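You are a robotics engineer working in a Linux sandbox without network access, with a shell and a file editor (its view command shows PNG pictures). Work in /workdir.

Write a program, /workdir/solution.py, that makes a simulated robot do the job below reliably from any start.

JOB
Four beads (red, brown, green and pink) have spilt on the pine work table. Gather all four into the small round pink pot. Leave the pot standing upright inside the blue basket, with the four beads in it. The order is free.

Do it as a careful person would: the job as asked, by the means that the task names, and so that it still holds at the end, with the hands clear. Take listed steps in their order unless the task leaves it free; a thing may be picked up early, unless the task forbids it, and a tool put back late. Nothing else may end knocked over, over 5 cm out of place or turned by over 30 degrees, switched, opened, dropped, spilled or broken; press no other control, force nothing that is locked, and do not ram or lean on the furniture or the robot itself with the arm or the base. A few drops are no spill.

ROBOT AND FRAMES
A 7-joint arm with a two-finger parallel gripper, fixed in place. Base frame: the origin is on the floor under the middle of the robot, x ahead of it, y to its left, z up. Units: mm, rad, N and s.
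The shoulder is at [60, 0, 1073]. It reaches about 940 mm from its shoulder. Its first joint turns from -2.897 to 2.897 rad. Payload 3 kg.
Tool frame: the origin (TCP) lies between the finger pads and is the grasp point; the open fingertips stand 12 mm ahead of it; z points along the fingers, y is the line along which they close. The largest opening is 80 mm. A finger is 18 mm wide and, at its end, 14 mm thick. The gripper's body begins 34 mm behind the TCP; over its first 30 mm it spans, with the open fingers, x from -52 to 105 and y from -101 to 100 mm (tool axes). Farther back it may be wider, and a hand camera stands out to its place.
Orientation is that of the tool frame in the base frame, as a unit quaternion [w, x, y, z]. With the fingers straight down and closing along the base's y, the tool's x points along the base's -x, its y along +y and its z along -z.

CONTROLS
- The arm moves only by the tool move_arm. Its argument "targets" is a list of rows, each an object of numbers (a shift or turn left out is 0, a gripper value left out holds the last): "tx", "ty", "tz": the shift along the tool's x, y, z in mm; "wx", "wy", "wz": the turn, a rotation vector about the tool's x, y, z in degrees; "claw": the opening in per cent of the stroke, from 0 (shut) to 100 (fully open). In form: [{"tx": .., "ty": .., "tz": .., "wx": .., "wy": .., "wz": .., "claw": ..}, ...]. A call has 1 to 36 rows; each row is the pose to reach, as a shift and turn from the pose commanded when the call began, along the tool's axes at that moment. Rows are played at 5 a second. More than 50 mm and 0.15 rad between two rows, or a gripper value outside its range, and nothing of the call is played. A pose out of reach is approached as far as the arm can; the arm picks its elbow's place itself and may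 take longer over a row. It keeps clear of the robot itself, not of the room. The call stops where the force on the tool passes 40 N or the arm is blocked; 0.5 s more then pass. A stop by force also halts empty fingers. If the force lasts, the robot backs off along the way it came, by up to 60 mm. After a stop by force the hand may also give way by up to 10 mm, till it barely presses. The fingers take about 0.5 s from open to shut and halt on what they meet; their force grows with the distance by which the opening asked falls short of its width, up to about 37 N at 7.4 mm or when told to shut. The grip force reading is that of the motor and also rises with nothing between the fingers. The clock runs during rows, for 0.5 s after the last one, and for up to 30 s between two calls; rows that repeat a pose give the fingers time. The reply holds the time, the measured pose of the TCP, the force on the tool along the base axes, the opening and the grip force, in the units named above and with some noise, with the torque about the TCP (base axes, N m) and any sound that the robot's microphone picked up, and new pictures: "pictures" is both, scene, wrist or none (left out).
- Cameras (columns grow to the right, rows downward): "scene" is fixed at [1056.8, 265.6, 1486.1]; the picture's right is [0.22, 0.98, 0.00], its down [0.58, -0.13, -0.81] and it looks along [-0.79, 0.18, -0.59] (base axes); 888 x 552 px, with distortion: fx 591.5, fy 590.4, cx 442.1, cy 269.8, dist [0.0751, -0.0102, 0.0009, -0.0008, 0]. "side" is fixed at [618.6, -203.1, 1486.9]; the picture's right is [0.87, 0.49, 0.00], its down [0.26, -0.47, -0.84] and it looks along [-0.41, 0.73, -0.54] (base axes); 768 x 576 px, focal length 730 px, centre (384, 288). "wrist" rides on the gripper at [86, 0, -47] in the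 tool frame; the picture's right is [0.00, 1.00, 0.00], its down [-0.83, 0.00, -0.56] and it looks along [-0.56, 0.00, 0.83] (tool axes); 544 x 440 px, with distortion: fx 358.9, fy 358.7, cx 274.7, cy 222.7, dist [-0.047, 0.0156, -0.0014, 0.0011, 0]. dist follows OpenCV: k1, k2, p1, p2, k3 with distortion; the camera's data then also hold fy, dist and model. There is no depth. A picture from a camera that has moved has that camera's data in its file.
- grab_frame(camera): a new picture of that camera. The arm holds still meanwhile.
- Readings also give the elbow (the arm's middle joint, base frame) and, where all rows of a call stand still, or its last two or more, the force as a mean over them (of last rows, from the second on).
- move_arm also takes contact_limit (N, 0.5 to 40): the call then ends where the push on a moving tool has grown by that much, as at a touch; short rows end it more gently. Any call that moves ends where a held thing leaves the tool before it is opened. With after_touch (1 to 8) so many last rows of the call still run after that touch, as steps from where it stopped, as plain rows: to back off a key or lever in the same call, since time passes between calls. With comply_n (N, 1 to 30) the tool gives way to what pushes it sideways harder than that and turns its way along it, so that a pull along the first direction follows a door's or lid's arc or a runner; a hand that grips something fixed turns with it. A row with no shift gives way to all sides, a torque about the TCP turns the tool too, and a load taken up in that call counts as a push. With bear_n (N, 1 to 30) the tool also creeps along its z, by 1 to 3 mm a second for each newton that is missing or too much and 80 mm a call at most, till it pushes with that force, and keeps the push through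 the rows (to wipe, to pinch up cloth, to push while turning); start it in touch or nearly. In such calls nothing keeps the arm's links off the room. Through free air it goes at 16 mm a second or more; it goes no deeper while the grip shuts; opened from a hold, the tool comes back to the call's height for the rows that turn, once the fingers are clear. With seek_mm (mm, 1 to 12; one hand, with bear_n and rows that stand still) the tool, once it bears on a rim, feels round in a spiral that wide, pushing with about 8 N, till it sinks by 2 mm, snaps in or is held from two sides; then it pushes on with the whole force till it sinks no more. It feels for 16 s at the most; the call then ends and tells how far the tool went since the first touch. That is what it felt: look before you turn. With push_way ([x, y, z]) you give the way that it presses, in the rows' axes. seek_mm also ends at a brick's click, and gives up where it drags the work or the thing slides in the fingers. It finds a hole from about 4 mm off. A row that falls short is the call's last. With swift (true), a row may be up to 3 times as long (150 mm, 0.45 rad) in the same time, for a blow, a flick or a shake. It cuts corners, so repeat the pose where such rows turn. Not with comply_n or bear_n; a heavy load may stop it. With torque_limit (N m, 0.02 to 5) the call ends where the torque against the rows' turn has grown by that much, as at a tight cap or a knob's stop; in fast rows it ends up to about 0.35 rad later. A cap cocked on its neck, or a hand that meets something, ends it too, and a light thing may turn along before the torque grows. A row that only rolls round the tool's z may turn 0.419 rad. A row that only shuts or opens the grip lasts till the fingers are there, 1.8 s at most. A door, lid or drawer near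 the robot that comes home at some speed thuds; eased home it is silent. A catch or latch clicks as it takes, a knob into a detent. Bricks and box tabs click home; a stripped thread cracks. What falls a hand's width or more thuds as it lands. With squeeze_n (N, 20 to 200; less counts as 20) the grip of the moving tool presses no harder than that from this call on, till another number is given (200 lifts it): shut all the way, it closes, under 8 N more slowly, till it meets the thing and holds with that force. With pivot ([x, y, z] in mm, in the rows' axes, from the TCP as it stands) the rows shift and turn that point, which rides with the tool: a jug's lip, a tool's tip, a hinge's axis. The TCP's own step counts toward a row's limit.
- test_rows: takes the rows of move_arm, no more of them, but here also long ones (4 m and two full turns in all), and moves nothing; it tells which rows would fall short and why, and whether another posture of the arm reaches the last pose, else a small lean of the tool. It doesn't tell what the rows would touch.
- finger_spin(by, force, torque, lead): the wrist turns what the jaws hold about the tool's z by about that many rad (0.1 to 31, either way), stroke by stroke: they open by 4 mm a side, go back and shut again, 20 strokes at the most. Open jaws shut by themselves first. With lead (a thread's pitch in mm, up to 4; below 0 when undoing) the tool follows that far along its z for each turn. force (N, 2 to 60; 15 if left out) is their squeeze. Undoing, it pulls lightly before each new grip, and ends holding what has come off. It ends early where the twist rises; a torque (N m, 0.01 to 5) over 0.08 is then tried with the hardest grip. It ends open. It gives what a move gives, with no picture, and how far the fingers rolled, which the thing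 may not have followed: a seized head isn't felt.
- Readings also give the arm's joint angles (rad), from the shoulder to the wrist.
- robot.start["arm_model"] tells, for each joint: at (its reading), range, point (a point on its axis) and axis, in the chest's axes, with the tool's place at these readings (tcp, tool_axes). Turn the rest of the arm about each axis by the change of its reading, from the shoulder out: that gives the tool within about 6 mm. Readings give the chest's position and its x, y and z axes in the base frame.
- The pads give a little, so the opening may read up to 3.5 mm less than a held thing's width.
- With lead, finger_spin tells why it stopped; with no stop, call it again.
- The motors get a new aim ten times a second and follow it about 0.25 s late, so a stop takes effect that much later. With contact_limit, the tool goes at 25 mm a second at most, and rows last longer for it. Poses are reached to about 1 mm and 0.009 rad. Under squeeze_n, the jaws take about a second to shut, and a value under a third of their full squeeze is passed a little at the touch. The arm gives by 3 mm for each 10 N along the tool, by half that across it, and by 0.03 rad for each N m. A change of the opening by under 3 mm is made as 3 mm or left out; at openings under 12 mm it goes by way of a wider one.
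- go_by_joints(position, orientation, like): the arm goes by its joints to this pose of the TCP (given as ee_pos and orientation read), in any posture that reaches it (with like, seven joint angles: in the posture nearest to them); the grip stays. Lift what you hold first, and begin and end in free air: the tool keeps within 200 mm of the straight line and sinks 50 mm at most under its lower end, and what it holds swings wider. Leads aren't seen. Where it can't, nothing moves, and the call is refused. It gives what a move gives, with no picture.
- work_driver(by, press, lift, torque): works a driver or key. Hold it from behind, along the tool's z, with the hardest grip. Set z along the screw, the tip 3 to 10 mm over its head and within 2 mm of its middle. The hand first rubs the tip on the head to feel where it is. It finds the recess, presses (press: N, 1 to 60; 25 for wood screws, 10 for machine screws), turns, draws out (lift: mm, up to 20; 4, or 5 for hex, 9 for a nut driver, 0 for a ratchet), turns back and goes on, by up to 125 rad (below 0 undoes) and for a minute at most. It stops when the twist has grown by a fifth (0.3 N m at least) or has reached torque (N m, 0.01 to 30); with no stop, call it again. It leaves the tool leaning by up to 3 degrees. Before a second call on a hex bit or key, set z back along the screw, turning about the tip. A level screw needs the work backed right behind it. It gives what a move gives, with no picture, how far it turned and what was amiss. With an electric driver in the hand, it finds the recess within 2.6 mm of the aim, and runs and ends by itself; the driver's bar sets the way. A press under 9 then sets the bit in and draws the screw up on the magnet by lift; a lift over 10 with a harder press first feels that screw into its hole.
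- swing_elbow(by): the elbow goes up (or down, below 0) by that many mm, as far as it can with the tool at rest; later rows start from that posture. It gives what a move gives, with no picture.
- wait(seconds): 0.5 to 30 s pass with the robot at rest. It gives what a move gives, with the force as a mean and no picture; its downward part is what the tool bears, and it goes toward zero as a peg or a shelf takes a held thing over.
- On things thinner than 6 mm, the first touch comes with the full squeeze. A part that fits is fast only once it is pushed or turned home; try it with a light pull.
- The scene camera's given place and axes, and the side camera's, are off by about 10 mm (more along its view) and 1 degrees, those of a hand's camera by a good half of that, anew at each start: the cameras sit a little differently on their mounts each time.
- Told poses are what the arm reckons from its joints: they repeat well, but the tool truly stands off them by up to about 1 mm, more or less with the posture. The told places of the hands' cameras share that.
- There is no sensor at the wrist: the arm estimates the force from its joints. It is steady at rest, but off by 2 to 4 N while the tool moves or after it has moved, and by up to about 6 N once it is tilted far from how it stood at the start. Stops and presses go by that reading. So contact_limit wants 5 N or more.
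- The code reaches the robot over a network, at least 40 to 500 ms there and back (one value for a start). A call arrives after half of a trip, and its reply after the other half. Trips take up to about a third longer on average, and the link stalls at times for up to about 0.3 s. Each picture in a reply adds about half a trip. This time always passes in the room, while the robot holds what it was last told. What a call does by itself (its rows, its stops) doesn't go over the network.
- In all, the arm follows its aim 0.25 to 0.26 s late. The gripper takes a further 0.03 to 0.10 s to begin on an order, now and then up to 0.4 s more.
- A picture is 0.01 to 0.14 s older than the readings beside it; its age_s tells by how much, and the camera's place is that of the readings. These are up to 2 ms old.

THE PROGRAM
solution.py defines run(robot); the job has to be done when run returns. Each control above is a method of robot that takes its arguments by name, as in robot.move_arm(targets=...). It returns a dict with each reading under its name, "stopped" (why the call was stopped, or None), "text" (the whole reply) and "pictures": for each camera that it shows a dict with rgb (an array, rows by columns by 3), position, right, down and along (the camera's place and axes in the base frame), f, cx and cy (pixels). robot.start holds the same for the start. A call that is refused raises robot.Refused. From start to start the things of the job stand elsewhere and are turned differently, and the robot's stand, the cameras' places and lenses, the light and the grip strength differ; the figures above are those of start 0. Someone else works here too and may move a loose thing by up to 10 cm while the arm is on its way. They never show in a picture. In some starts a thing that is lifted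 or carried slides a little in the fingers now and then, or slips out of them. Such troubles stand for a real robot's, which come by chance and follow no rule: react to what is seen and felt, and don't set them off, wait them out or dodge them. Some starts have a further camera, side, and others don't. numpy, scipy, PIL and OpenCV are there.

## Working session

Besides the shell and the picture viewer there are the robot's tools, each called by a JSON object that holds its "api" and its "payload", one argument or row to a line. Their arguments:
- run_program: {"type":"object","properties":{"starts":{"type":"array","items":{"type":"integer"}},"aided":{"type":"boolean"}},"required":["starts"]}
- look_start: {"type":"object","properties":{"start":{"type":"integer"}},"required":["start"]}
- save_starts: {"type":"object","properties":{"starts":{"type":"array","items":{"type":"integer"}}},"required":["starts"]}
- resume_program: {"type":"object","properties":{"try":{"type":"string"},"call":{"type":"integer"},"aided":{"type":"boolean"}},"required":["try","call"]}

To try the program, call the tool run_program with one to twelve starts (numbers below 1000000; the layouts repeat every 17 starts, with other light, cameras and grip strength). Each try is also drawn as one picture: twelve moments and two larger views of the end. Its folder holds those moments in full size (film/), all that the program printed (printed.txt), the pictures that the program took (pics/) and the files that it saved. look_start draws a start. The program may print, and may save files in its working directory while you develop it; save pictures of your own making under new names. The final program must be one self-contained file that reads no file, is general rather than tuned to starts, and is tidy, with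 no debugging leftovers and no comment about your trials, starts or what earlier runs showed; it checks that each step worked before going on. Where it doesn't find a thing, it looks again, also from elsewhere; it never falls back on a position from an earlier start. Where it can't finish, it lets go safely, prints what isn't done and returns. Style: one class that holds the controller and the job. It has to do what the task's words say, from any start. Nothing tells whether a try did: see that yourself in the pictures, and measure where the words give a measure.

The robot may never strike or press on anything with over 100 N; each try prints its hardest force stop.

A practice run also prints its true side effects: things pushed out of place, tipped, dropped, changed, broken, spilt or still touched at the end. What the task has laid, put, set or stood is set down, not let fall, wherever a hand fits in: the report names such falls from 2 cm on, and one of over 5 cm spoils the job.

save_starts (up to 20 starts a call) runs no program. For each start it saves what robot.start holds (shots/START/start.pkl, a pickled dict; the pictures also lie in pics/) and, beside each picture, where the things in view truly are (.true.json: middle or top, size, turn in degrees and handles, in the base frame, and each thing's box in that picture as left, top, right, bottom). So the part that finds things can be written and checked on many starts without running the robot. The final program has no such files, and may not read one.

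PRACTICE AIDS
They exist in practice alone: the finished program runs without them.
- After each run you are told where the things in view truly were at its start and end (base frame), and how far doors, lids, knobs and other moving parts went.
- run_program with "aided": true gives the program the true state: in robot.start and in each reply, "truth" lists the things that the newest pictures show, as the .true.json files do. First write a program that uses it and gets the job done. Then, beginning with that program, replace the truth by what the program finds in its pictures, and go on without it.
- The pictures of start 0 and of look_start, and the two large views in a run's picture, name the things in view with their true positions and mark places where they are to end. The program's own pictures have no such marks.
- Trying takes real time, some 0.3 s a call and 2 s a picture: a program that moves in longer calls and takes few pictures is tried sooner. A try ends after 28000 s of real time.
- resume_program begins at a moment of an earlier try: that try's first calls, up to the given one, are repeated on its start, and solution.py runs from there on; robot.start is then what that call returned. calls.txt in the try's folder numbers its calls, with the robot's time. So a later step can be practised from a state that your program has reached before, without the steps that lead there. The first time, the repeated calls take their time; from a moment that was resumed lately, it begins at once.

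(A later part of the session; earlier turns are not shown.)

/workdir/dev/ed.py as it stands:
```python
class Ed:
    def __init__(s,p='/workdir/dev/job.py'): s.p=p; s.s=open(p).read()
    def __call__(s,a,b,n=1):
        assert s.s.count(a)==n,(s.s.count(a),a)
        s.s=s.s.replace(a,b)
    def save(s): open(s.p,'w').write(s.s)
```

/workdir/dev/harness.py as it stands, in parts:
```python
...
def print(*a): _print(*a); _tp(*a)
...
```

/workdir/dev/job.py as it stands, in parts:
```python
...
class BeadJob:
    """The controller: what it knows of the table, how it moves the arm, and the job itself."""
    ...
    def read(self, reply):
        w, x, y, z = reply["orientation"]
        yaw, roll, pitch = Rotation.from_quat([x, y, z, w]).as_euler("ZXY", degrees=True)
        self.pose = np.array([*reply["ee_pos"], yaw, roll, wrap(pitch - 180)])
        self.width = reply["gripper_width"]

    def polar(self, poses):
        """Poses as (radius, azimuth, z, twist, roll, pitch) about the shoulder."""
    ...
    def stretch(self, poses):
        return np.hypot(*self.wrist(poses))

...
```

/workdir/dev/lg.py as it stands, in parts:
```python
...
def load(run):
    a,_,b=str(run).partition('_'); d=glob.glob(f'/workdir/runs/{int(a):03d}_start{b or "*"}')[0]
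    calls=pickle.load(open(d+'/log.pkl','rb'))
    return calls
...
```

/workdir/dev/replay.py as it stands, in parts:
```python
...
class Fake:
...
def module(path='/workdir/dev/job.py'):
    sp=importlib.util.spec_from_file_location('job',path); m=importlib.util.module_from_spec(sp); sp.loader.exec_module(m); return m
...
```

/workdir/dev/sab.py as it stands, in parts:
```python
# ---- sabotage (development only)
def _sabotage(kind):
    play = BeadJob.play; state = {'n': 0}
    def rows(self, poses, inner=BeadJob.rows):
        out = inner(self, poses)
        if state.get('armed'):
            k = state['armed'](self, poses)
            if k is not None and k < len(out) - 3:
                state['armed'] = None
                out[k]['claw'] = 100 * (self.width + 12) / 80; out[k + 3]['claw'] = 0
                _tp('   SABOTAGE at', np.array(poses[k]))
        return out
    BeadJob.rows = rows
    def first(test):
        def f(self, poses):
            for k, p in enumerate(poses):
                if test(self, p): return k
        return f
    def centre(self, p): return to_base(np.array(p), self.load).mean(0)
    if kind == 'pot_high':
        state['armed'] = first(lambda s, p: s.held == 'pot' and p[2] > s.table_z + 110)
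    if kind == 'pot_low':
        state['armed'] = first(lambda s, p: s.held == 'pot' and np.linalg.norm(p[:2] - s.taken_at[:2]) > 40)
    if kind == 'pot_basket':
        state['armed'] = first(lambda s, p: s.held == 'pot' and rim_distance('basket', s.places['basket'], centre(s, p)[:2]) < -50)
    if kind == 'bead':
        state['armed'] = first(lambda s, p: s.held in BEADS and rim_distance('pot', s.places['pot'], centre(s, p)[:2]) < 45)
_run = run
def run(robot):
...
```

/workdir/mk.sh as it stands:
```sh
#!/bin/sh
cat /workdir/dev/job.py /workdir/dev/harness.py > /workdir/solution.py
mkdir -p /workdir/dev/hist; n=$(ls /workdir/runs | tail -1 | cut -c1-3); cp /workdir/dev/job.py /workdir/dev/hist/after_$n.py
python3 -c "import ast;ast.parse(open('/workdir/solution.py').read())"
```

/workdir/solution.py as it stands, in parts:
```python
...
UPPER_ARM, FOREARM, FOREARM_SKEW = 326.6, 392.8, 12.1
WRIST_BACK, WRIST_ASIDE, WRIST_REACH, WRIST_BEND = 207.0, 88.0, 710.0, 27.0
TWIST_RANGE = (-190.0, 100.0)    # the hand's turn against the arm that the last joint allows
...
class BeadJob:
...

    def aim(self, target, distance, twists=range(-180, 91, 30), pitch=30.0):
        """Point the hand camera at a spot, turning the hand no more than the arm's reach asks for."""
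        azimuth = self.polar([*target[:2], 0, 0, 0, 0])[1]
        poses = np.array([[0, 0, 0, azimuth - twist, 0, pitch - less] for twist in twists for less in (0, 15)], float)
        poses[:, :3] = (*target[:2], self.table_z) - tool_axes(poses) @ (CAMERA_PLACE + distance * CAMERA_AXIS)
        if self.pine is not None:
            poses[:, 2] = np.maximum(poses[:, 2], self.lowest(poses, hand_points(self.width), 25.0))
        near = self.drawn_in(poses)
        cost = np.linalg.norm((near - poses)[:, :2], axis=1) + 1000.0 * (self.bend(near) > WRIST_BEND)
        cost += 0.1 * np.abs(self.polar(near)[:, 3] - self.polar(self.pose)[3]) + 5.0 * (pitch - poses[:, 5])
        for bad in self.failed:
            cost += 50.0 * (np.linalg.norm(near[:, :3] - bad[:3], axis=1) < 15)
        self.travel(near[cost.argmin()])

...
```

```bash
cd /workdir; for s in 0 3 8 10; do echo == $s; grep -v calibrate runs/014_start$s/trace.txt | cut -c1-220; done
```

```text
== 0
  [25] surveyed 9 [ 42.5 876.3 760.3 179.1]
  [40 t=100.4] take red [391.7 363.1 774.5  90.2   0.2  -0. ] 17.0 [391.8 363.2 760.3   0. ]
  [46] let_go [237.5 485.4 784.1 120.4   0.2  12.1]
  [49] in pot [233.  494.2 760.3   0. ] {'red': array([ 13.4, -23.3])}
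  [58 t=134.9] take brown [631.2 568.3 776.7 110.2   0.  -12.5] 17.9 [631.2 568.1 760.3   0. ]
   STOP call 60 [499.4, 575.2, 823.7] 0.0 stopped in row 12: the held thing left the tool; the commanded pose is now the measured one
Setback: the brown bead slipped out of the fingers.
  [61] let_go [499.3 575.1 823.6 149.3   0.1  -3.4]
  [64] in pot [233.  494.1 760.3   0. ] {'red': array([ 13.5, -23.4])}
  [73 t=162.4] take green [136.6 509.3 774.3 170.2  -0.2   0.2] 17.9 [136.1 509.1 760.3   0. ]
  [79] let_go [ 237.9  503.1  783.7 -119.9    0.3   11.9]
  [82] in pot [233.1 493.8 760.3   0. ] {'green': array([4.4, 9.8]), 'red': array([ 13.6, -23.5])}
   SHORT call 83 out of reach, approached as far as the arm can: row 6 (row 6: joint 4, 7 at its end (1 is at the shoulder); short by 25.0 mm and 0.0 rad)
Setback: the arm did not get to where it was sent.
  [84] let_go [ 185.2  355.5  901.  -109.6    0.2   29.9]
  [87] in pot [233.1 494.1 760.3   0. ] {'green': array([4.3, 9.7]), 'red': array([ 13.6, -23.6])}
  [96 t=201.9] take brown [ 536.3  562.5  774.5 -129.9    0.3   -0.2] 17.0 [536.1 562.4 760.3   0. ]
  [103] let_go [ 217.5  494.1  793.9 -179.8    0.1    5.8]
  [106] in pot [232.8 494.5 760.3   0. ] {'green': array([4. , 9.6]), 'red': array([ 13.4, -23.4]), 'brown': array([-13.8,  -0.5])}
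  [116 t=238.9] take pink [188.  361.2 774.3  89.7   0.3   0.2] 17.3 [188.  361.6 760.3   0. ]
  [122] let_go [233.1 483.2 794.8  90.2   0.2  -0. ]
  [125] in pot [232.8 494.5 760.3   0. ] {'green': array([3.8, 9.6]), 'red': array([ 13.9, -25.1]), 'brown': array([-16.1,   2.1]), 'pink': array([-1.9, -9.6])}
  basket [ 41.4 871.1 760.3  -0.7] -> [ 43.1 791.1 760.3  -0.7]
  [134 t=274.6] take basket [ 40.3 738.  859.7 179.4 -10.4   0.2] 3.8 [ 41.4 871.1 760.3  -0.7]
  [136] let_go [ 40.5 657.9 858.4 179.2 -11.2  -0.3]
  [142] in pot [232.8 494.3 760.3   0. ] {'green': array([3.9, 9.8]), 'red': array([ 14.1, -25.6]), 'brown': array([-16.3,   1.9]), 'pink': array([ -1.9, -10.1])}
  [149 t=303.4] take pot [ 272.2  482.5  790.6 -110.2   -4.8   20.2] 4.2 [233.2 494.5 760.3   0. ]
   SABOTAGE at [ 229.   581.5  876.1 -128.8   -4.8   20.2]
Setback: the pot slipped out of the fingers.
  [152] let_go [ 183.1  651.4  913.4 -142.5   -5.    19.9]
  [155] in pot [196.4 604.5 760.3   0. ] {'green': array([-4.2, 19.3]), 'red': array([ -4.7, -21.9]), 'brown': array([-22.3,  16.8]), 'pink': array([-21. ,  -2.9])}
  basket [ 43.3 788.8 760.3  -0.1] -> [ 43.3 788.8 760.3  -0.1]
  [160] in pot [196.7 604.1 760.3   0. ] {'green': array([-4.2, 20.3]), 'red': array([ -4.8, -21.6]), 'brown': array([-22.2,  17.2]), 'pink': array([-21.3,  -2.2])}
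  [167 t=333.0] take pot [ 224.5  574.1  790.4 -140.    -5.    20.1] 3.2 [197.1 604.1 760.3   0. ]
  [174] let_go [  43.2  788.4  793.5 -171.9   -5.1   20.2]
  [177] in pot [ 38.4 828.6 764.3   0. ] {'green': array([28. , -2.3]), 'red': array([-11.1, -13.8]), 'brown': array([20.5, 16.7]), 'pink': array([-11.3,   3.3])}
  [185 t=371.7] take basket [ 39.6 655.5 859.9 178.6 -10.8  -0. ] 3.8 [ 42.6 788.3 760.3  -1.2]
  [187] let_go [ 40.3 737.9 859.1 179.  -11.1   0.1]
  [192] in pot [ 39.1 907.8 764.3   0. ] {'green': array([27.8, -2.2]), 'red': array([-11.2, -13.8]), 'brown': array([21., 17.]), 'pink': array([-11.1,   3.4])}
  [193] let_go [  22.5  875.9  901.2 -118.7   -0.    30.2]
Done: the pot stands in the basket with all four beads.
cpu 43
== 3
  [25] surveyed 9 [168.4 779.4 759.5  24.4]
  [43 t=105.3] take red [713.5 517.  776.3  90.2   0.2 -25.2] 16.9 [713.4 515.9 759.5   0. ]
  [49] let_go [627.5 348.7 787.6  89.7  -0.2   6.2]
  [52] in pot [627.6 360.9 759.5   0. ] {'red': array([  0.8, -26.3])}
  [61 t=137.3] take brown [599.  473.  773.1  99.7  -0.1  -0.1] 17.7 [598.8 473.2 759.5   0. ]
  [68] let_go [ 635.7  365.6  782.9 -149.8   -0.2   12. ]
  [71] in pot [627.3 360.7 759.5   0. ] {'brown': array([11.4,  5.8]), 'red': array([  0.8, -26.2])}
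   SHORT call 73 out of reach, approached as far as the arm can: row 8 (row 8: joint 4, 7 at its end (1 is at the shoulder); short by 7.0 mm and 0.017 rad)
Setback: the arm did not get to where it was sent.
  [74] let_go [ 79.4 376.7 900.3 -93.    0.   29.8]
  [77] in pot [627.4 360.7 759.5   0. ] {'brown': array([11.5,  5.8]), 'red': array([  0.9, -26.3])}
  [87 t=192.9] take pink [268.1 575.3 773.  149.8   0.1  -0.1] 17.5 [267.7 575.7 759.5   0. ]
  [94] let_go [614.  367.6 792.4 149.9  -0.2   0.2]
  [97] in pot [627.1 360.7 759.5   0. ] {'brown': array([11.2,  5.8]), 'pink': array([-13.2,   7.3]), 'red': array([  1. , -26.1])}
  [107 t=232.3] take green [ 63.9 401.3 773.3 180.   -0.2  -0.2] 17.9 [ 64.3 401.  759.5   0. ]
  [114] let_go [621.2 353.1 793.4  74.6   0.    0. ]
  [117] in pot [627.2 360.9 759.5   0. ] {'green': array([-4.2, -8. ]), 'brown': array([10.8,  6. ]), 'pink': array([-13.8,   9.2]), 'red': array([  1.8, -28.3])}
  basket [166.2 780.4 759.5  25.8] -> [166.2 780.4 759.5  25.8]
  [122] in pot [627.  360.9 759.5   0. ] {'green': array([-4.2, -7.8]), 'brown': array([11. ,  5.9]), 'pink': array([-13.5,   9.3]), 'red': array([  2. , -28.5])}
  [129 t=280.7] take pot [ 628.2  402.   790.2 -179.7    4.8   20. ] 4.6 [626.9 360.8 759.5   0. ]
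   SABOTAGE at [ 552.6  522.8  876.7 -171.6    4.8   20. ]
Setback: the pot slipped out of the fingers.
  [132] let_go [ 537.7  541.   908.5 -170.2    4.8   20.1]
  [135] in pot [562.4 478.2 759.5   0. ] {'green': array([-5.4, -9.3]), 'brown': array([7.6, 7.1]), 'pink': array([-17.1,   6.8]), 'red': array([  3.8, -26.3])}
  basket [167.5 776.5 759.5  24.2] -> [167.5 776.5 759.5  24.2]
  [140] in pot [562.6 477.8 759.5   0. ] {'green': array([-5.8, -8.4]), 'brown': array([7.7, 7.4]), 'pink': array([-17.4,   7.1]), 'red': array([  3.6, -24.8])}
  [147 t=314.5] take pot [ 594.2  452.9  790.  -129.8   -4.9   20. ] 4.6 [562.4 477.5 759.5   0. ]
  [155] let_go [ 167.   777.   796.4 -148.2   -5.3   19.7]
  [158] in pot [149.2 812.7 763.5   0. ] {'green': array([-9.6, -8.3]), 'brown': array([8.8, 3.6]), 'pink': array([-16.2,   8.5]), 'red': array([ -5.6, -27.1])}
  [159] let_go [ 113.5  796.7  900.6 -156.1   -0.1   29.9]
Done: the pot stands in the basket with all four beads.
cpu 39
== 8
  [27] surveyed 10 [ 31.  778.4 761.  100.4]
  [42 t=104.5] take red [426.1 633.5 775.3 -19.6  -0.4  -0.4] 17.1 [425.6 632.8 761.    0. ]
  [48] let_go [435.8 418.3 786.  -30.    0.2  11.7]
  [51] in pot [443.8 413.8 761.    0. ] {'red': array([-24.2,  13.6])}
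  [60 t=136.9] take brown [639.2 501.8 775.3 -50.2   0.   -0.1] 17.9 [639.5 501.9 761.    0. ]
  [67] let_go [444.5 404.  784.4  90.1   0.1  11.9]
  [70] in pot [443.9 413.4 761.    0. ] {'red': array([-24.4,  13.8]), 'brown': array([ 1.7, -9.1])}
  [79 t=175.5] take green [284.3 563.4 775.  129.8  -0.1  -0. ] 17.5 [284.2 563.9 761.    0. ]
  [85] let_go [451.8 426.5 794.9  59.7  -0.1   6.1]
  [88] in pot [443.9 413.5 761.    0. ] {'red': array([-24.3,  13.7]), 'green': array([ 6.6, 11.2]), 'brown': array([ 1.5, -9.9])}
  [97 t=208.3] take pink [291.7 399.2 775.6  60.   -0.1   0.2] 17.9 [291.9 399.6 761.    0. ]
  [103] let_go [428.9 414.2 796.    0.1   0.2   0.5]
  [106] in pot [443.8 413.7 761.    0. ] {'red': array([-24.4,  14.3]), 'pink': array([-13. ,  -2.2]), 'green': array([ 6.7, 11.2]), 'brown': array([  5.5, -12.5])}
  basket [ 29.  777.1 761.  103. ] -> [ 29.  777.1 761.  103. ]
  [112] in pot [443.8 413.5 761.    0. ] {'red': array([-24.5,  14.4]), 'pink': array([-13.2,  -2.4]), 'green': array([ 6.7, 11.3]), 'brown': array([  5.6, -12.5])}
  [119 t=257.4] take pot [484.6 411.3 791.   90.2   5.   20. ] 4.6 [444.2 413.4 761.    0. ]
   SABOTAGE at [326.4 625.1 880.  177.7   5.   20. ]
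Setback: the pot slipped out of the fingers.
  [123] let_go [ 190.9  715.9  915.7 -133.5    5.1   20.3]
  [130] in pot [327.3 581.8 761.    0. ] {'red': array([-16.4, -21.1]), 'pink': array([  1.2, -10.7]), 'green': array([-12.6,   8.5]), 'brown': array([9.6, 5.8])}
  basket [ 29.7 777.  761.  102.9] -> [ 29.7 777.  761.  102.9]
  [135] in pot [327.3 581.7 761.    0. ] {'red': array([-16.3, -21. ]), 'pink': array([  1.2, -10.7]), 'green': array([-12.5,   8.5]), 'brown': array([9.7, 5.8])}
  [142 t=300.9] take pot [ 363.9  562.9  791.1 -120.    -5.1   20.3] 4.2 [327.8 581.9 761.    0. ]
  [149] let_go [ 29.2 781.9 793.9 -85.2  -5.1  20. ]
  [152] in pot [-10.8 780.1 765.    0. ] {'red': array([ -9.6, -21. ]), 'pink': array([ 9.3, -2.8]), 'green': array([-17.7,   6.1]), 'brown': array([ 7.5, 21.5])}
  [153] let_go [ -7.6 743.4 901.7 -84.6  -0.1  30.2]
Done: the pot stands in the basket with all four beads.
cpu 39
== 10
  [25] surveyed 9 [663.2 344.4 760.  130. ]
  [37 t=102.7] take red [625.6  14.4 774.    0.1   0.    0.2] 18.3 [625.9  14.4 760.    0. ]
  [43] let_go [ 538.5 -115.8  782.3    0.3   -0.2   17.9]
  [46] in pot [ 548.  -115.7  760.     0. ] {'red': array([-15.1,  -0.5])}
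  [55 t=140.1] take brown [717.1 -67.1 774.  -30.   -0.4  -0.1] 17.2 [716.9 -67.4 760.    0. ]
   STOP call 57 [705.4, -71.8, 788.4] 0.0 stopped in row 5: the held thing left the tool; the commanded pose is now the measured one
Setback: the brown bead slipped out of the fingers.
  [58] let_go [705.5 -71.9 788.2 -16.6  -0.3   0.5]
  [61] in pot [ 548.  -115.7  760.     0. ] {'red': array([-15.1,  -0.5])}
  [70 t=171.0] take green [432.    3.3 774.3   0.1  -0.1  -0.3] 17.2 [431.6   2.9 760.    0. ]
  [77] let_go [ 556.4 -120.8  784.   149.9    0.1   12. ]
  [80] in pot [ 548.5 -115.7  760.     0. ] {'green': array([11.7, -7.6]), 'red': array([-15.3,  -0.5])}
  [89 t=214.9] take pink [473.2 193.8 774.3 170.1  -0.1   0.3] 17.6 [472.8 193.4 760.    0. ]
  [95] let_go [ 548.5 -100.2  794.1   90.     0.2    6. ]
  [98] in pot [ 548.3 -115.7  760.     0. ] {'green': array([11.5, -7.8]), 'red': array([-15.5,  -0.6]), 'pink': array([ 0.2, 11.7])}
  [107 t=252.2] take brown [711.1 -67.2 773.5 110.1   0.1  -0.3] 17.2 [710.4 -67.6 760.    0. ]
  [113] let_go [ 542.  -128.3  796.1   60.1    0.1    0.1]
  [116] in pot [ 548.2 -115.9  760.     0. ] {'green': array([12.4, -7.6]), 'red': array([-16.4,   1.2]), 'brown': array([ -5.6, -18. ]), 'pink': array([ 0.3, 12. ])}
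  basket [666.2 348.3 760.  -48.1] -> [666.2 348.3 760.  -48.1]
  [121] in pot [ 548.1 -115.7  760.     0. ] {'green': array([12.4, -7.7]), 'red': array([-16.5,   1.2]), 'brown': array([ -5.5, -18. ]), 'pink': array([ 0.2, 12. ])}
  [128 t=299.0] take pot [ 589.3 -110.9  792.7  100.1    5.2   20.1] 4.7 [ 548.7 -116.   760.     0. ]
   SABOTAGE at [678.1 137.1 878.2 118.6   5.2  20.1]
Setback: the pot slipped out of the fingers.
  [132] let_go [666.  348.4 919.5 131.8   5.3  20.2]
  [139] in pot [641.5 109.1 760.    0. ] {'green': array([13.3, -0.6]), 'red': array([-16.9,  -1.5]), 'brown': array([ -0.7, -16.2]), 'pink': array([-5.1, 13.8])}
  basket [665.4 349.5 760.  130.4] -> [665.4 349.5 760.  130.4]
  [144] in pot [641.5 109.4 760.    0. ] {'green': array([13.3, -0.5]), 'red': array([-16.9,  -1.4]), 'brown': array([ -0.7, -16.2]), 'pink': array([-5., 14.])}
  [151 t=348.1] take pot [600.9  99.9 796.3 100.   -5.1  20.3] 3.9 [641.1 109.1 760.    0. ]
  [159] let_go [665.1 349.7 799.1 138.3  -5.   20.3]
  [162] in pot [692.7 380.  764.    0. ] {'green': array([8.2, 7.4]), 'red': array([-13.3, -10.9]), 'brown': array([  6.9, -12.1]), 'pink': array([-13.6,   6.7])}
  [163] let_go [660.8 397.8 900.3 150.9  -0.1  29.9]
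Done: the pot stands in the basket with all four beads.
cpu 43
```

```bash
cd /workdir; python3 - <<'E'
import sys; sys.path.insert(0,'dev')
from replay import *
m=module()
for run,i in (('14_0',83),('14_3',73)):
    calls=load(run); j=m.BeadJob(Fake(calls,0))
    for k in (i-3,i-2,i-1,i):
        if 'ee_pos' in calls[k][2]:
            j.read(calls[k][2]); print(k,j.pose,j.polar(j.pose),j.stretch(j.pose).round(),np.round(calls[k][2]['joint angles'],2).tolist())
    print(calls[i][2]['text'][:600])
print(calls[0][2]['arm_model']['range'])
# statistics of joint 4 / 7 against stretch and twist
import glob,pickle
rows=[]
for d in sorted(glob.glob('runs/01[234]*/log.pkl')):
    calls=pickle.load(open(d,'rb')); j=m.BeadJob(Fake(calls,0))
    for c in calls:
        if 'joint angles' in c[2]:
            j.read(c[2]); p=j.polar(j.pose); rows.append([j.stretch(j.pose),p[0],p[3],p[5],*c[2]['joint angles']])
r=np.array(rows); np.set_printoptions(precision=2)
print(r[np.argsort(r[:,0])[:12]])
print(r[np.argsort(-np.abs(r[:,10]))[:25]])
E
```

```text
80 [ 238.2  502.9  828.3 -119.9    0.3   11.9] [ 533.5   70.5  828.3 -169.6    0.3   11.9] 410.0 [1.12, 0.36, 0.07, 2.4, -0.32, 0.19, -2.7]
81 [ 221.9  461.6  901.4 -109.2   -0.2   30. ] [ 489.1   70.7  901.4 -180.1   -0.2   30. ] 312.0 [1.63, 0.13, -0.52, 2.7, -0.57, -0.22, -2.66]
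83 [ 185.2  355.5  900.9 -109.5    0.3   29.9] [ 376.8   70.6  900.9 -179.8    0.3   29.9] 201.0 [2.19, -0.17, -0.78, 3.04, 0.61, -0.35, -3.62]
time: 182.8
ee_pos: [185.2, 355.5, 900.9]
orientation: [-0.147, 0.789, 0.558, 0.212]
force: [-2.2, -0.2, 0.7]
moment: [-0.04, -0.02, -0.03]
gripper_width: 23.0
gripper_force: 0.0
joint angles: [2.192, -0.171, -0.784, 3.035, 0.611, -0.354, -3.625]
elbow: [105.0, 37.3, 1394.0]
out of reach, approached as far as the arm can: row 6 (row 6: joint 4, 7 at its end (1 is at the shoulder); short by 25.0 mm and 0.0 rad)
joints allow a turn about the tool's z of: [6.283, 0.0]
chest position: [0.1, -0.0, 1073.2]
chest axes: [[1.0, 0.0, 0.0], [0.0, 1.0, 0.0], [0.0, 0.0, 1.0]]
70 [ 598.   342.8  900.1 -147.6    0.1   29.9] [ 637.9   32.5  900.1 -179.9    0.1   29.9] 460.0 [0.32, 0.42, 0.17, 2.19, -0.63, 0.02, -2.63]
72 [ 268.7  438.   898.8 -115.8    0.1   30.2] [ 485.1   64.5  898.8 -179.7    0.1   30.2] 307.0 [1.72, 0.16, -0.74, 2.69, -0.69, -0.25, -2.54]
73 [ 79.5 376.6 900.4 -92.8  -0.   29.9] [ 377.    87.   900.4 -180.1   -0.    29.9] 201.0 [2.54, -0.18, -0.85, 3.03, 0.62, -0.36, -3.64]
time: 162.9
ee_pos: [79.5, 376.6, 900.4]
orientation: [-0.178, 0.7, 0.666, 0.187]
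force: [-1.5, -0.3, -1.3]
moment: [0.42, -0.23, -0.2]
gripper_width: 22.4
gripper_force: 0.0
joint angles: [2.543, -0.18, -0.85, 3.033, 0.623, -0.36, -3.643]
elbow: [96.9, 48.9, 1393.7]
out of reach, approached as far as the arm can: row 8 (row 8: joint 4, 7 at its end (1 is at the shoulder); short by 7.0 mm and 0.017 rad)
joints allow a turn about the tool's z of: [5.934, 0.0]
chest position: [0.1, 0.1, 1073.1]
chest axes: [[1.0, 0.0, -0.0001], [0.0, 1.0, 0.0], [0.0001, 0.0, 1.0]]
[[-2.86234, 2.86234], [-1.72788, 1.72788], [-2.86234, 2.86234], [0.10472, 3.03687], [-2.86234, 2.86234], [-0.57596, 3.12414], [-3.64774, 2.07694]]
[[ 144.46  319.57 -179.88   30.02   -1.89    0.33    2.36    2.92   -2.21    0.06   -1.33]
 [ 144.6   319.72 -179.88   30.02   -1.89    0.33    2.36    2.92   -2.21    0.06   -1.33]
 [ 175.34  337.5  -147.26   30.07    1.49   -0.35   -0.51    2.97   -1.63    0.37   -1.18]
 [ 175.34  337.5  -147.26   30.07    1.49   -0.35   -0.51    2.97   -1.63    0.37   -1.18]
 [ 180.54  342.77 -147.26   30.24    0.09   -0.29   -0.16    2.95   -1.61    0.26   -1.14]
 [ 180.63  342.87 -147.26   30.24    0.09   -0.29   -0.16    2.95   -1.61    0.26   -1.14]
 [ 199.58  376.84 -178.79   29.76    1.98   -0.19   -0.55    3.03    0.7    -0.31   -3.66]
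 [ 200.44  377.68 -179.83   29.84    2.31   -0.19   -0.6     3.03    0.67   -0.31   -3.66]
 [ 200.72  376.84 -179.75   29.91    2.19   -0.17   -0.78    3.04    0.61   -0.35   -3.62]
 [ 200.76  376.84 -179.84   29.89    2.19   -0.17   -0.78    3.04    0.61   -0.35   -3.62]
 [ 200.97  377.02 -180.11   29.92    2.54   -0.18   -0.85    3.03    0.62   -0.36   -3.64]
 [ 201.21  377.11 -179.92   29.84    2.54   -0.18   -0.85    3.03    0.62   -0.36   -3.64]]
[[ 199.58  376.84 -178.79   29.76    1.98   -0.19   -0.55    3.03    0.7    -0.31   -3.66]
 [ 200.44  377.68 -179.83   29.84    2.31   -0.19   -0.6     3.03    0.67   -0.31   -3.66]
 [ 592.16  771.14 -180.15   30.19   -2.15   -0.78    2.69    1.62    0.77    0.34   -3.65]
 [ 594.85  773.44 -180.18   30.02   -2.14   -0.79    2.68    1.61    0.78    0.35   -3.65]
 [ 594.88  773.46 -180.16   30.02   -2.14   -0.79    2.68    1.61    0.78    0.35   -3.65]
 [ 201.21  377.11 -179.92   29.84    2.54   -0.18   -0.85    3.03    0.62   -0.36   -3.64]
 [ 200.97  377.02 -180.11   29.92    2.54   -0.18   -0.85    3.03    0.62   -0.36   -3.64]
 [ 202.9   378.87 -180.04   29.9     1.97   -0.17   -0.86    3.03    0.62   -0.36   -3.64]
 [ 202.86  378.87 -180.09   29.92    1.97   -0.17   -0.86    3.03    0.62   -0.36   -3.64]
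 [ 202.69  378.89 -179.74   30.01    1.98   -0.17   -0.87    3.03    0.62   -0.36   -3.63]
 [ 202.75  378.95 -179.76   30.01    1.98   -0.17   -0.87    3.03    0.62   -0.36   -3.63]
 [ 200.76  376.84 -179.84   29.89    2.19   -0.17   -0.78    3.04    0.61   -0.35   -3.62]
 [ 200.72  376.84 -179.75   29.91    2.19   -0.17   -0.78    3.04    0.61   -0.35   -3.62]
 [ 591.68  770.65 -180.31   30.19    0.77    0.72   -0.2     1.67    0.39    0.25   -3.42]
 [ 392.14  469.47 -174.61    0.09    1.27    0.44   -0.31    2.45    0.46    0.3    -3.39]
 [ 392.11  469.53 -174.62    0.09    1.27    0.44   -0.31    2.45    0.46    0.3    -3.38]
 [ 655.38  799.41 -170.08   19.98   -2.25   -1.12    2.65    1.27    0.79    0.56   -3.37]
 [ 655.33  799.36 -170.09   19.98   -2.25   -1.12    2.65    1.27    0.79    0.56   -3.37]
 [ 392.91  470.12 -174.7    -0.04    1.27    0.43   -0.31    2.45    0.44    0.3    -3.37]
 [ 392.91  470.12 -174.7    -0.04    1.27    0.44   -0.31    2.45    0.44    0.3    -3.37]
 [ 391.08  469.06 -174.43   -0.04    1.29    0.43   -0.33    2.45    0.45    0.31   -3.37]
 [ 608.97  772.8  -179.72   29.82   -1.41   -0.53    2.63    1.58    0.4     0.6    -3.37]
 [ 655.47  800.26 -169.65   19.93   -2.25   -1.11    2.64    1.27    0.79    0.56   -3.36]
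 [ 392.31  470.22 -174.24   -0.04    1.28    0.43   -0.33    2.45    0.44    0.31   -3.36]
 [ 548.26  721.8  -179.98   35.2     0.96    0.31   -0.48    1.87    0.32    0.39   -3.35]]
```

```bash
cd /workdir; python3 - <<'E'
import sys; sys.path.insert(0,'dev')
from ed import Ed
rep=Ed()
rep("WRIST_BACK, WRIST_ASIDE, WRIST_REACH, WRIST_BEND = 207.0, 88.0, 710.0, 27.0","WRIST_BACK, WRIST_ASIDE, WRIST_NEAREST, WRIST_REACH, WRIST_BEND = 207.0, 88.0, 260.0, 710.0, 27.0")
rep("twists=range(-180, 91, 30)","twists=range(-170, 91, 26)")
rep("""        cost += 0.1 * np.abs(self.polar(near)""","""        cost += np.maximum(WRIST_NEAREST - self.stretch(near), 0)
        cost += 0.1 * np.abs(self.polar(near)""")
rep.save()
rep=Ed('/workdir/dev/sab.py')
rep("                state['armed'] = None\n","                state['armed'] = queue.pop(0) if queue else None\n")
rep("def _sabotage(kind):\n    play = BeadJob.play; state = {'n': 0}","def _sabotage(kinds):\n    queue = []; state = {'n': 0}")
s=rep.s; a=s.index("    if kind == 'pot_high'"); b=s.index("_run = run")
body=s[a:b].replace("state['armed'] = first(","queue.append(first(").replace("\n    if","\n    if")
lines=[]
for l in body.split('\n'):
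    if 'queue.append' in l: l+=')'
    lines.append('    '+l if l else l)
rep.s=s[:a]+"    for kind in kinds:\n"+'\n'.join(lines)+"    state['armed'] = queue.pop(0)\n"+s[b:]
rep.save()
E
./mk.sh; echo "KIND=['bead','pot_basket']; NO_SIDE=True" >> solution.py; cat dev/sab.py >> solution.py; tail -22 solution.py; python3 -c "import ast;ast.parse(open('/workdir/solution.py').read())"
```

```text
        return out
    BeadJob.rows = rows
    def first(test):
        def f(self, poses):
            for k, p in enumerate(poses):
                if test(self, p): return k
        return f
    def centre(self, p): return to_base(np.array(p), self.load).mean(0)
    for kind in kinds:
        if kind == 'pot_high':
            queue.append(first(lambda s, p: s.held == 'pot' and p[2] > s.table_z + 110))
        if kind == 'pot_low':
            queue.append(first(lambda s, p: s.held == 'pot' and np.linalg.norm(p[:2] - s.taken_at[:2]) > 40))
        if kind == 'pot_basket':
            queue.append(first(lambda s, p: s.held == 'pot' and rim_distance('basket', s.places['basket'], centre(s, p)[:2]) < -50))
        if kind == 'bead':
            queue.append(first(lambda s, p: s.held in BEADS and rim_distance('pot', s.places['pot'], centre(s, p)[:2]) < 45))
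    state['armed'] = queue.pop(0)
_run = run
def run(robot):
    if NO_SIDE: robot.start['pictures'].pop('side')
    _sabotage(KIND); _run(robot)
```

{"api": "run_program", "payload": {
  "starts": [1,5,7,14]
}}

```text
start 1: the program ran to its end; ended at 284 s after 131 calls; force stops 0; side effects: none; picture: runs/015_start1/film.png
truly, at the start (base frame, mm): big bead middle [702.0, 506.0, 768.0], turned 39.0 degrees; bead pot middle [477.0, 448.0, 780.0], turned 124.0 degrees; big bead middle [681.0, 415.0, 768.0], turned 24.0 degrees; big bead middle [260.0, 519.0, 768.0], turned -64.0 degrees; big bead middle [481.0, 260.0, 768.0], turned -107.0 degrees; blue basket top [228.0, 726.0, 764.0], turned -24.0 degrees
truly, at the end (base frame, mm): big bead middle [221.0, 761.0, 776.0], turned -31.0 degrees; bead pot middle [240.0, 765.0, 784.0], turned 50.0 degrees; big bead middle [257.0, 752.0, 777.0], turned 39.0 degrees; big bead middle [247.0, 783.0, 776.0], turned 50.0 degrees; big bead middle [242.0, 765.0, 776.0], turned 112.0 degrees; blue basket top [228.0, 726.0, 764.0], turned -24.0 degrees; plastic basket middle [228.0, 726.0, 812.0], turned -24.0 degrees; card box middle [460.0, 580.0, 770.0], turned -52.0 degrees; large cable plug middle [497.0, 867.0, 763.0], turned -5.0 degrees; small cable plug middle [457.0, 924.0, 763.0], turned 50.0 degrees; charging cable middle [458.0, 917.0, 762.0]; bubble blower toy middle [581.0, 733.0, 776.0], turned 80.0 degrees; orange toy trigger middle [575.0, 713.0, 775.0], slid to -0.0 (shut 0.0, open 5.0); black charger middle [578.0, 573.0, 771.0], turned -70.0 degrees; cleaning bowl middle [-120.0, 902.0, 891.0], turned -90.0 degrees
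truly, parts that move: orange toy trigger slides from 0 (shut) to 5 (open) mm: -0 at the start, -0 to -0 on the way, -0 at the end; red stapler arm turns from 0 (shut) to 6 (open) degrees: -0 at the start, -0 to -0 on the way, -0 at the end; grey remote mode button slides from 0 (shut) to 2 (open) mm: -0 at the start, -0 to -0 on the way, -0 at the end; grey remote swing button slides from 0 (shut) to 2 (open) mm: -0 at the start, -0 to -0 on the way, -0 at the end; grey remote timer button slides from 0 (shut) to 2 (open) mm: -0 at the start, -0 to -0 on the way, -0 at the end
Done: the pot stands in the basket with all four beads.

start 5: the program ran to its end; ended at 299 s after 141 calls; force stops 0; side effects: none; picture: runs/015_start5/film.png
truly, at the start (base frame, mm): big bead middle [475.0, 329.0, 768.0], turned 60.0 degrees; bead pot middle [736.0, 438.0, 780.0], turned -101.0 degrees; big bead middle [548.0, 361.0, 768.0], turned 41.0 degrees; big bead middle [183.0, 431.0, 768.0], turned -10.0 degrees; big bead middle [299.0, 261.0, 768.0], turned 5.0 degrees; blue basket top [268.0, 766.0, 764.0], turned 23.0 degrees
truly, at the end (base frame, mm): big bead middle [315.0, 733.0, 777.0], turned 102.0 degrees; bead pot middle [288.0, 730.0, 784.0], turned -98.0 degrees; big bead middle [297.0, 740.0, 776.0], turned 43.0 degrees; big bead middle [276.0, 730.0, 776.0], turned -42.0 degrees; big bead middle [300.0, 721.0, 776.0], turned 87.0 degrees; blue basket top [268.0, 766.0, 764.0], turned 23.0 degrees; plastic basket middle [268.0, 766.0, 812.0], turned 23.0 degrees; card box middle [510.0, 580.0, 770.0], turned -52.0 degrees; cleaning bowl middle [-70.0, 902.0, 891.0], turned -90.0 degrees; small cable plug middle [507.0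, 924.0, 763.0], turned 50.0 degrees; charging cable middle [508.0, 917.0, 762.0]; large cable plug middle [547.0, 867.0, 763.0], turned -5.0 degrees; bubble blower toy middle [631.0, 733.0, 776.0], turned 80.0 degrees; orange toy trigger middle [625.0, 713.0, 775.0], slid to -0.0 (shut 0.0, open 5.0)
truly, parts that move: orange toy trigger slides from 0 (shut) to 5 (open) mm: -0 at the start, -0 to -0 on the way, -0 at the end; red stapler arm turns from 0 (shut) to 6 (open) degrees: -0 at the start, -0 to -0 on the way, -0 at the end; grey remote power button slides from 0 (shut) to 2 (open) mm: -0 at the start, -0 to -0 on the way, -0 at the end; grey remote mode button slides from 0 (shut) to 2 (open) mm: -0 at the start, -0 to -0 on the way, -0 at the end; grey remote swing button slides from 0 (shut) to 2 (open) mm: -0 at the start, -0 to -0 on the way, -0 at the end
Setback: the fingers missed the brown bead.
Done: the pot stands in the basket with all four beads.

start 7: the program ran to its end; ended at 359 s after 156 calls; force stops 0; side effects: none; picture: runs/015_start7/film.png
truly, at the start (base frame, mm): big bead middle [607.0, 435.0, 768.0], turned -108.0 degrees; bead pot middle [747.0, 442.0, 780.0], turned 139.0 degrees; big bead middle [696.0, 329.0, 768.0], turned 29.0 degrees; big bead middle [614.0, 312.0, 768.0], turned -34.0 degrees; big bead middle [305.0, 333.0, 768.0], turned -5.0 degrees; blue basket top [343.0, 850.0, 764.0], turned 4.0 degrees
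truly, at the end (base frame, mm): big bead middle [342.0, 905.0, 776.0], turned -51.0 degrees; bead pot middle [340.0, 888.0, 784.0], turned -164.0 degrees; big bead middle [350.0, 885.0, 777.0], turned -163.0 degrees; big bead middle [315.0, 879.0, 777.0], turned 107.0 degrees; big bead middle [333.0, 884.0, 777.0], turned 102.0 degrees; blue basket top [347.0, 849.0, 764.0], turned 3.0 degrees; plastic basket middle [347.0, 849.0, 812.0], turned 3.0 degrees; small cable plug middle [507.0, 924.0, 763.0], turned 50.0 degrees; charging cable middle [508.0, 917.0, 762.0]; large cable plug middle [547.0, 867.0, 763.0], turned -5.0 degrees; bubble blower toy middle [631.0, 733.0, 776.0], turned 80.0 degrees; card box middle [510.0, 580.0, 770.0], turned -52.0 degrees; orange toy trigger middle [625.0, 713.0, 775.0], slid to -0.0 (shut 0.0, open 5.0); cleaning bowl middle [-70.0, 902.0, 891.0], turned -90.0 degrees
truly, parts that move: orange toy trigger slides from 0 (shut) to 5 (open) mm: -0 at the start, -0 to -0 on the way, -0 at the end; red stapler arm turns from 0 (shut) to 6 (open) degrees: -0 at the start, -0 to -0 on the way, -0 at the end; grey remote power button slides from 0 (shut) to 2 (open) mm: -0 at the start, -0 to -0 on the way, -0 at the end; grey remote mode button slides from 0 (shut) to 2 (open) mm: -0 at the start, -0 to -0 on the way, -0 at the end; grey remote swing button slides from 0 (shut) to 2 (open) mm: -0 at the start, -0 to -0 on the way, -0 at the end; blue pencil case lid turns from 0 (shut) to 170 (open) degrees: -0 at the start, -0 to -0 on the way, -0 at the end
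Done: the pot stands in the basket with all four beads.

start 14: the program ran to its end; ended at 270 s after 127 calls; force stops 0; side effects: none; picture: runs/015_start14/film.png
truly, at the start (base frame, mm): big bead middle [432.0, 326.0, 768.0], turned 171.0 degrees; bead pot middle [601.0, 326.0, 780.0], turned 90.0 degrees; big bead middle [680.0, 274.0, 768.0], turned -69.0 degrees; big bead middle [510.0, 278.0, 768.0], turned -123.0 degrees; big bead middle [195.0, 264.0, 768.0], turned 18.0 degrees; blue basket top [202.0, 705.0, 764.0], turned -8.0 degrees; plastic basket middle [202.0, 705.0, 812.0], turned -8.0 degrees
truly, at the end (base frame, mm): big bead middle [185.0, 745.0, 776.0], turned -160.0 degrees; bead pot middle [199.0, 748.0, 784.0], turned 157.0 degrees; big bead middle [211.0, 743.0, 776.0], turned 160.0 degrees; big bead middle [204.0, 761.0, 776.0], turned -123.0 degrees; big bead middle [183.0, 765.0, 776.0], turned 70.0 degrees; blue basket top [202.0, 705.0, 764.0], turned -8.0 degrees; plastic basket middle [202.0, 705.0, 812.0], turned -8.0 degrees; cleaning bowl middle [-120.0, 902.0, 891.0], turned -90.0 degrees; small cable plug middle [457.0, 924.0, 763.0], turned 50.0 degrees; charging cable middle [458.0, 917.0, 762.0]; card box middle [460.0, 580.0, 770.0], turned -52.0 degrees; large cable plug middle [497.0, 867.0, 763.0], turned -5.0 degrees
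truly, parts that move: orange toy trigger slides from 0 (shut) to 5 (open) mm: -0 at the start, -0 to -0 on the way, -0 at the end; red stapler arm turns from 0 (shut) to 6 (open) degrees: -0 at the start, -0 to -0 on the way, -0 at the end; grey remote swing button slides from 0 (shut) to 2 (open) mm: -0 at the start, -0 to -0 on the way, -0 at the end; grey remote mode button slides from 0 (shut) to 2 (open) mm: -0 at the start, -0 to -0 on the way, -0 at the end
Done: the pot stands in the basket with all four beads.
```

```bash
cd /workdir; python3 - <<'E'
import sys; sys.path.insert(0,'dev')
from ed import Ed
rep=Ed('/workdir/dev/sab.py')
rep("if k is not None and k < len(out) - 3:","if k is not None:")
rep("out[k]['claw'] = 100 * (self.width + 12) / 80; out[k + 3]['claw'] = 0","out = out[:k + 1] + [dict(out[k], claw=100 * (self.width + 12) / 80)] * 3 + [dict(out[k], claw=0)] * 3")
rep("centre(s, p)[:2]) < 45))","centre(s, p)[:2]) < 12))")
rep.save()
E
./mk.sh; echo "KIND=['bead','pot_basket']; NO_SIDE=True" >> solution.py; cat dev/sab.py >> solution.py; python3 -c "import ast;ast.parse(open('/workdir/solution.py').read())"
```

```text
(no output)
```

{"api": "run_program", "payload": {
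  "starts": [2,4,9,15]
}}

```text
start 2: the program ran to its end; ended at 338 s after 145 calls; force stops 0; side effects: none; picture: runs/016_start2/film.png
truly, at the start (base frame, mm): big bead middle [691.0, 412.0, 768.0], turned 170.0 degrees; bead pot middle [347.0, 318.0, 780.0], turned 24.0 degrees; big bead middle [834.0, 220.0, 768.0], turned 44.0 degrees; big bead middle [477.0, 239.0, 768.0], turned 167.0 degrees; big bead middle [483.0, 513.0, 768.0], turned 153.0 degrees; blue basket top [331.0, 781.0, 764.0], turned -144.0 degrees; card box middle [560.0, 480.0, 770.0], turned -52.0 degrees
truly, at the end (base frame, mm): big bead middle [333.0, 816.0, 776.0], turned -162.0 degrees; bead pot middle [305.0, 815.0, 784.0], turned 56.0 degrees; big bead middle [299.0, 804.0, 776.0], turned -84.0 degrees; big bead middle [294.0, 823.0, 776.0], turned -88.0 degrees; big bead middle [314.0, 819.0, 777.0], turned -52.0 degrees; blue basket top [331.0, 781.0, 764.0], turned -144.0 degrees; plastic basket middle [331.0, 781.0, 812.0], turned -144.0 degrees; cleaning bowl middle [-20.0, 802.0, 891.0], turned -90.0 degrees; small cable plug middle [557.0, 824.0, 763.0], turned 50.0 degrees; charging cable middle [558.0, 817.0, 762.0]; large cable plug middle [597.0, 767.0, 763.0], turned -5.0 degrees
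truly, parts that move: orange toy trigger slides from 0 (shut) to 5 (open) mm: -0 at the start, -0 to -0 on the way, -0 at the end; red stapler arm turns from 0 (shut) to 6 (open) degrees: -0 at the start, -0 to -0 on the way, -0 at the end; grey remote power button slides from 0 (shut) to 2 (open) mm: -0 at the start, -0 to -0 on the way, -0 at the end; grey remote mode button slides from 0 (shut) to 2 (open) mm: -0 at the start, -0 to -0 on the way, -0 at the end; grey remote swing button slides from 0 (shut) to 2 (open) mm: -0 at the start, -0 to -0 on the way, -0 at the end; grey remote timer button slides from 0 (shut) to 2 (open) mm: -0 at the start, -0 to -0 on the way, -0 at the end; blue pencil case lid turns from 0 (shut) to 170 (open) degrees: -0 at the start, -0 to -0 on the way, -0 at the end
Done: the pot stands in the basket with all four beads.

start 4: the program ran to its end; ended at 297 s after 131 calls; force stops 0; side effects: none; picture: runs/016_start4/film.png
truly, at the start (base frame, mm): big bead middle [870.0, 318.0, 768.0], turned -156.0 degrees; bead pot middle [713.0, 349.0, 780.0], turned -5.0 degrees; big bead middle [529.0, 286.0, 768.0], turned -120.0 degrees; big bead middle [613.0, 388.0, 768.0], turned 135.0 degrees; big bead middle [288.0, 296.0, 768.0], turned -72.0 degrees; blue basket top [286.0, 781.0, 764.0], turned 14.0 degrees
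truly, at the end (base frame, mm): big bead middle [291.0, 724.0, 776.0], turned -90.0 degrees; bead pot middle [297.0, 739.0, 784.0], turned 35.0 degrees; big bead middle [300.0, 751.0, 776.0], turned -84.0 degrees; big bead middle [306.0, 733.0, 776.0], turned -90.0 degrees; big bead middle [283.0, 744.0, 776.0], turned -60.0 degrees; blue basket top [286.0, 781.0, 764.0], turned 14.0 degrees; plastic basket middle [286.0, 781.0, 812.0], turned 14.0 degrees; card box middle [510.0, 580.0, 770.0], turned -52.0 degrees; cleaning bowl middle [-70.0, 902.0, 891.0], turned -90.0 degrees; small cable plug middle [507.0, 924.0, 763.0], turned 50.0 degrees; charging cable middle [508.0, 917.0, 762.0]; large cable plug middle [547.0, 867.0, 763.0], turned -5.0 degrees; bubble blower toy middle [631.0, 733.0, 776.0], turned 80.0 degrees; orange toy trigger middle [625.0, 713.0, 775.0], slid to -0.0 (shut 0.0, open 5.0)
truly, parts that move: orange toy trigger slides from 0 (shut) to 5 (open) mm: -0 at the start, -0 to -0 on the way, -0 at the end; red stapler arm turns from 0 (shut) to 6 (open) degrees: -0 at the start, -0 to -0 on the way, -0 at the end; grey remote mode button slides from 0 (shut) to 2 (open) mm: -0 at the start, -0 to -0 on the way, -0 at the end; grey remote swing button slides from 0 (shut) to 2 (open) mm: -0 at the start, -0 to -0 on the way, -0 at the end; grey remote timer button slides from 0 (shut) to 2 (open) mm: -0 at the start, -0 to -0 on the way, -0 at the end
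Done: the pot stands in the basket with all four beads.

start 9: the program ran to its end; ended at 292 s after 127 calls; force stops 0; side effects: none; picture: runs/016_start9/film.png
truly, at the start (base frame, mm): big bead middle [438.0, 259.0, 768.0], turned -69.0 degrees; bead pot middle [680.0, 432.0, 780.0], turned -86.0 degrees; big bead middle [636.0, 360.0, 768.0], turned -51.0 degrees; big bead middle [213.0, 371.0, 768.0], turned 108.0 degrees; big bead middle [516.0, 482.0, 768.0], turned -102.0 degrees; blue basket top [224.0, 686.0, 764.0], turned -154.0 degrees; plastic basket middle [224.0, 686.0, 812.0], turned -154.0 degrees
truly, at the end (base frame, mm): big bead middle [227.0, 717.0, 776.0], turned 15.0 degrees; bead pot middle [213.0, 723.0, 784.0], turned -3.0 degrees; big bead middle [200.0, 715.0, 776.0], turned -100.0 degrees; big bead middle [195.0, 739.0, 776.0], turned -98.0 degrees; big bead middle [232.0, 735.0, 777.0], turned -97.0 degrees; blue basket top [224.0, 686.0, 764.0], turned -154.0 degrees; plastic basket middle [224.0, 686.0, 812.0], turned -154.0 degrees; card box middle [460.0, 580.0, 770.0], turned -52.0 degrees; large cable plug middle [497.0, 867.0, 763.0], turned -5.0 degrees; charging cable middle [458.0, 917.0, 762.0]; small cable plug middle [457.0, 924.0, 763.0], turned 50.0 degrees; bubble blower toy middle [581.0, 733.0, 776.0], turned 80.0 degrees; orange toy trigger middle [575.0, 713.0, 775.0], slid to -0.0 (shut 0.0, open 5.0); black charger middle [578.0, 573.0, 771.0], turned -70.0 degrees; cleaning bowl middle [-120.0, 902.0, 891.0], turned -90.0 degrees
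truly, parts that move: orange toy trigger slides from 0 (shut) to 5 (open) mm: -0 at the start, -0 to -0 on the way, -0 at the end; red stapler arm turns from 0 (shut) to 6 (open) degrees: -0 at the start, -0 to -0 on the way, -0 at the end; grey remote swing button slides from 0 (shut) to 2 (open) mm: -0 at the start, -0 to -0 on the way, -0 at the end; grey remote mode button slides from 0 (shut) to 2 (open) mm: -0 at the start, -0 to -0 on the way, -0 at the end; grey remote timer button slides from 0 (shut) to 2 (open) mm: -0 at the start, -0 to -0 on the way, -0 at the end
Done: the pot stands in the basket with all four beads.

start 15: the program ran to its end; ended at 327 s after 154 calls; force stops 0; side effects: none; picture: runs/016_start15/film.png
truly, at the start (base frame, mm): big bead middle [573.0, 371.0, 768.0], turned 126.0 degrees; bead pot middle [195.0, 434.0, 780.0], turned -127.0 degrees; big bead middle [458.0, 300.0, 768.0], turned -3.0 degrees; big bead middle [495.0, 275.0, 768.0], turned 154.0 degrees; big bead middle [331.0, 340.0, 768.0], turned 148.0 degrees; blue basket top [178.0, 749.0, 764.0], turned -56.0 degrees; card box middle [410.0, 580.0, 770.0], turned -52.0 degrees; black charger middle [528.0, 573.0, 771.0], turned -70.0 degrees
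truly, at the end (base frame, mm): big bead middle [157.0, 752.0, 777.0], turned 6.0 degrees; bead pot middle [154.0, 725.0, 784.0], turned 126.0 degrees; big bead middle [143.0, 716.0, 776.0], turned 89.0 degrees; big bead middle [164.0, 722.0, 776.0], turned 25.0 degrees; big bead middle [144.0, 736.0, 776.0], turned 39.0 degrees; blue basket top [182.0, 751.0, 764.0], turned -58.0 degrees; plastic basket middle [182.0, 751.0, 812.0], turned -58.0 degrees; cleaning bowl middle [-170.0, 902.0, 891.0], turned -90.0 degrees; card box middle [410.0, 580.0, 770.0], turned -52.0 degrees; charging cable middle [408.0, 917.0, 762.0]; bubble blower toy middle [531.0, 733.0, 776.0], turned 80.0 degrees
truly, parts that move: orange toy trigger slides from 0 (shut) to 5 (open) mm: -0 at the start, -0 to -0 on the way, -0 at the end; grey remote swing button slides from 0 (shut) to 2 (open) mm: -0 at the start, -0 to -0 on the way, -0 at the end; grey remote mode button slides from 0 (shut) to 2 (open) mm: -0 at the start, -0 to -0 on the way, -0 at the end; grey remote power button slides from 0 (shut) to 2 (open) mm: -0 at the start, -0 to -0 on the way, -0 at the end; red stapler arm turns from 0 (shut) to 6 (open) degrees: -0 at the start, -0 to -0 on the way, -0 at the end
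Done: the pot stands in the basket with all four beads.
```

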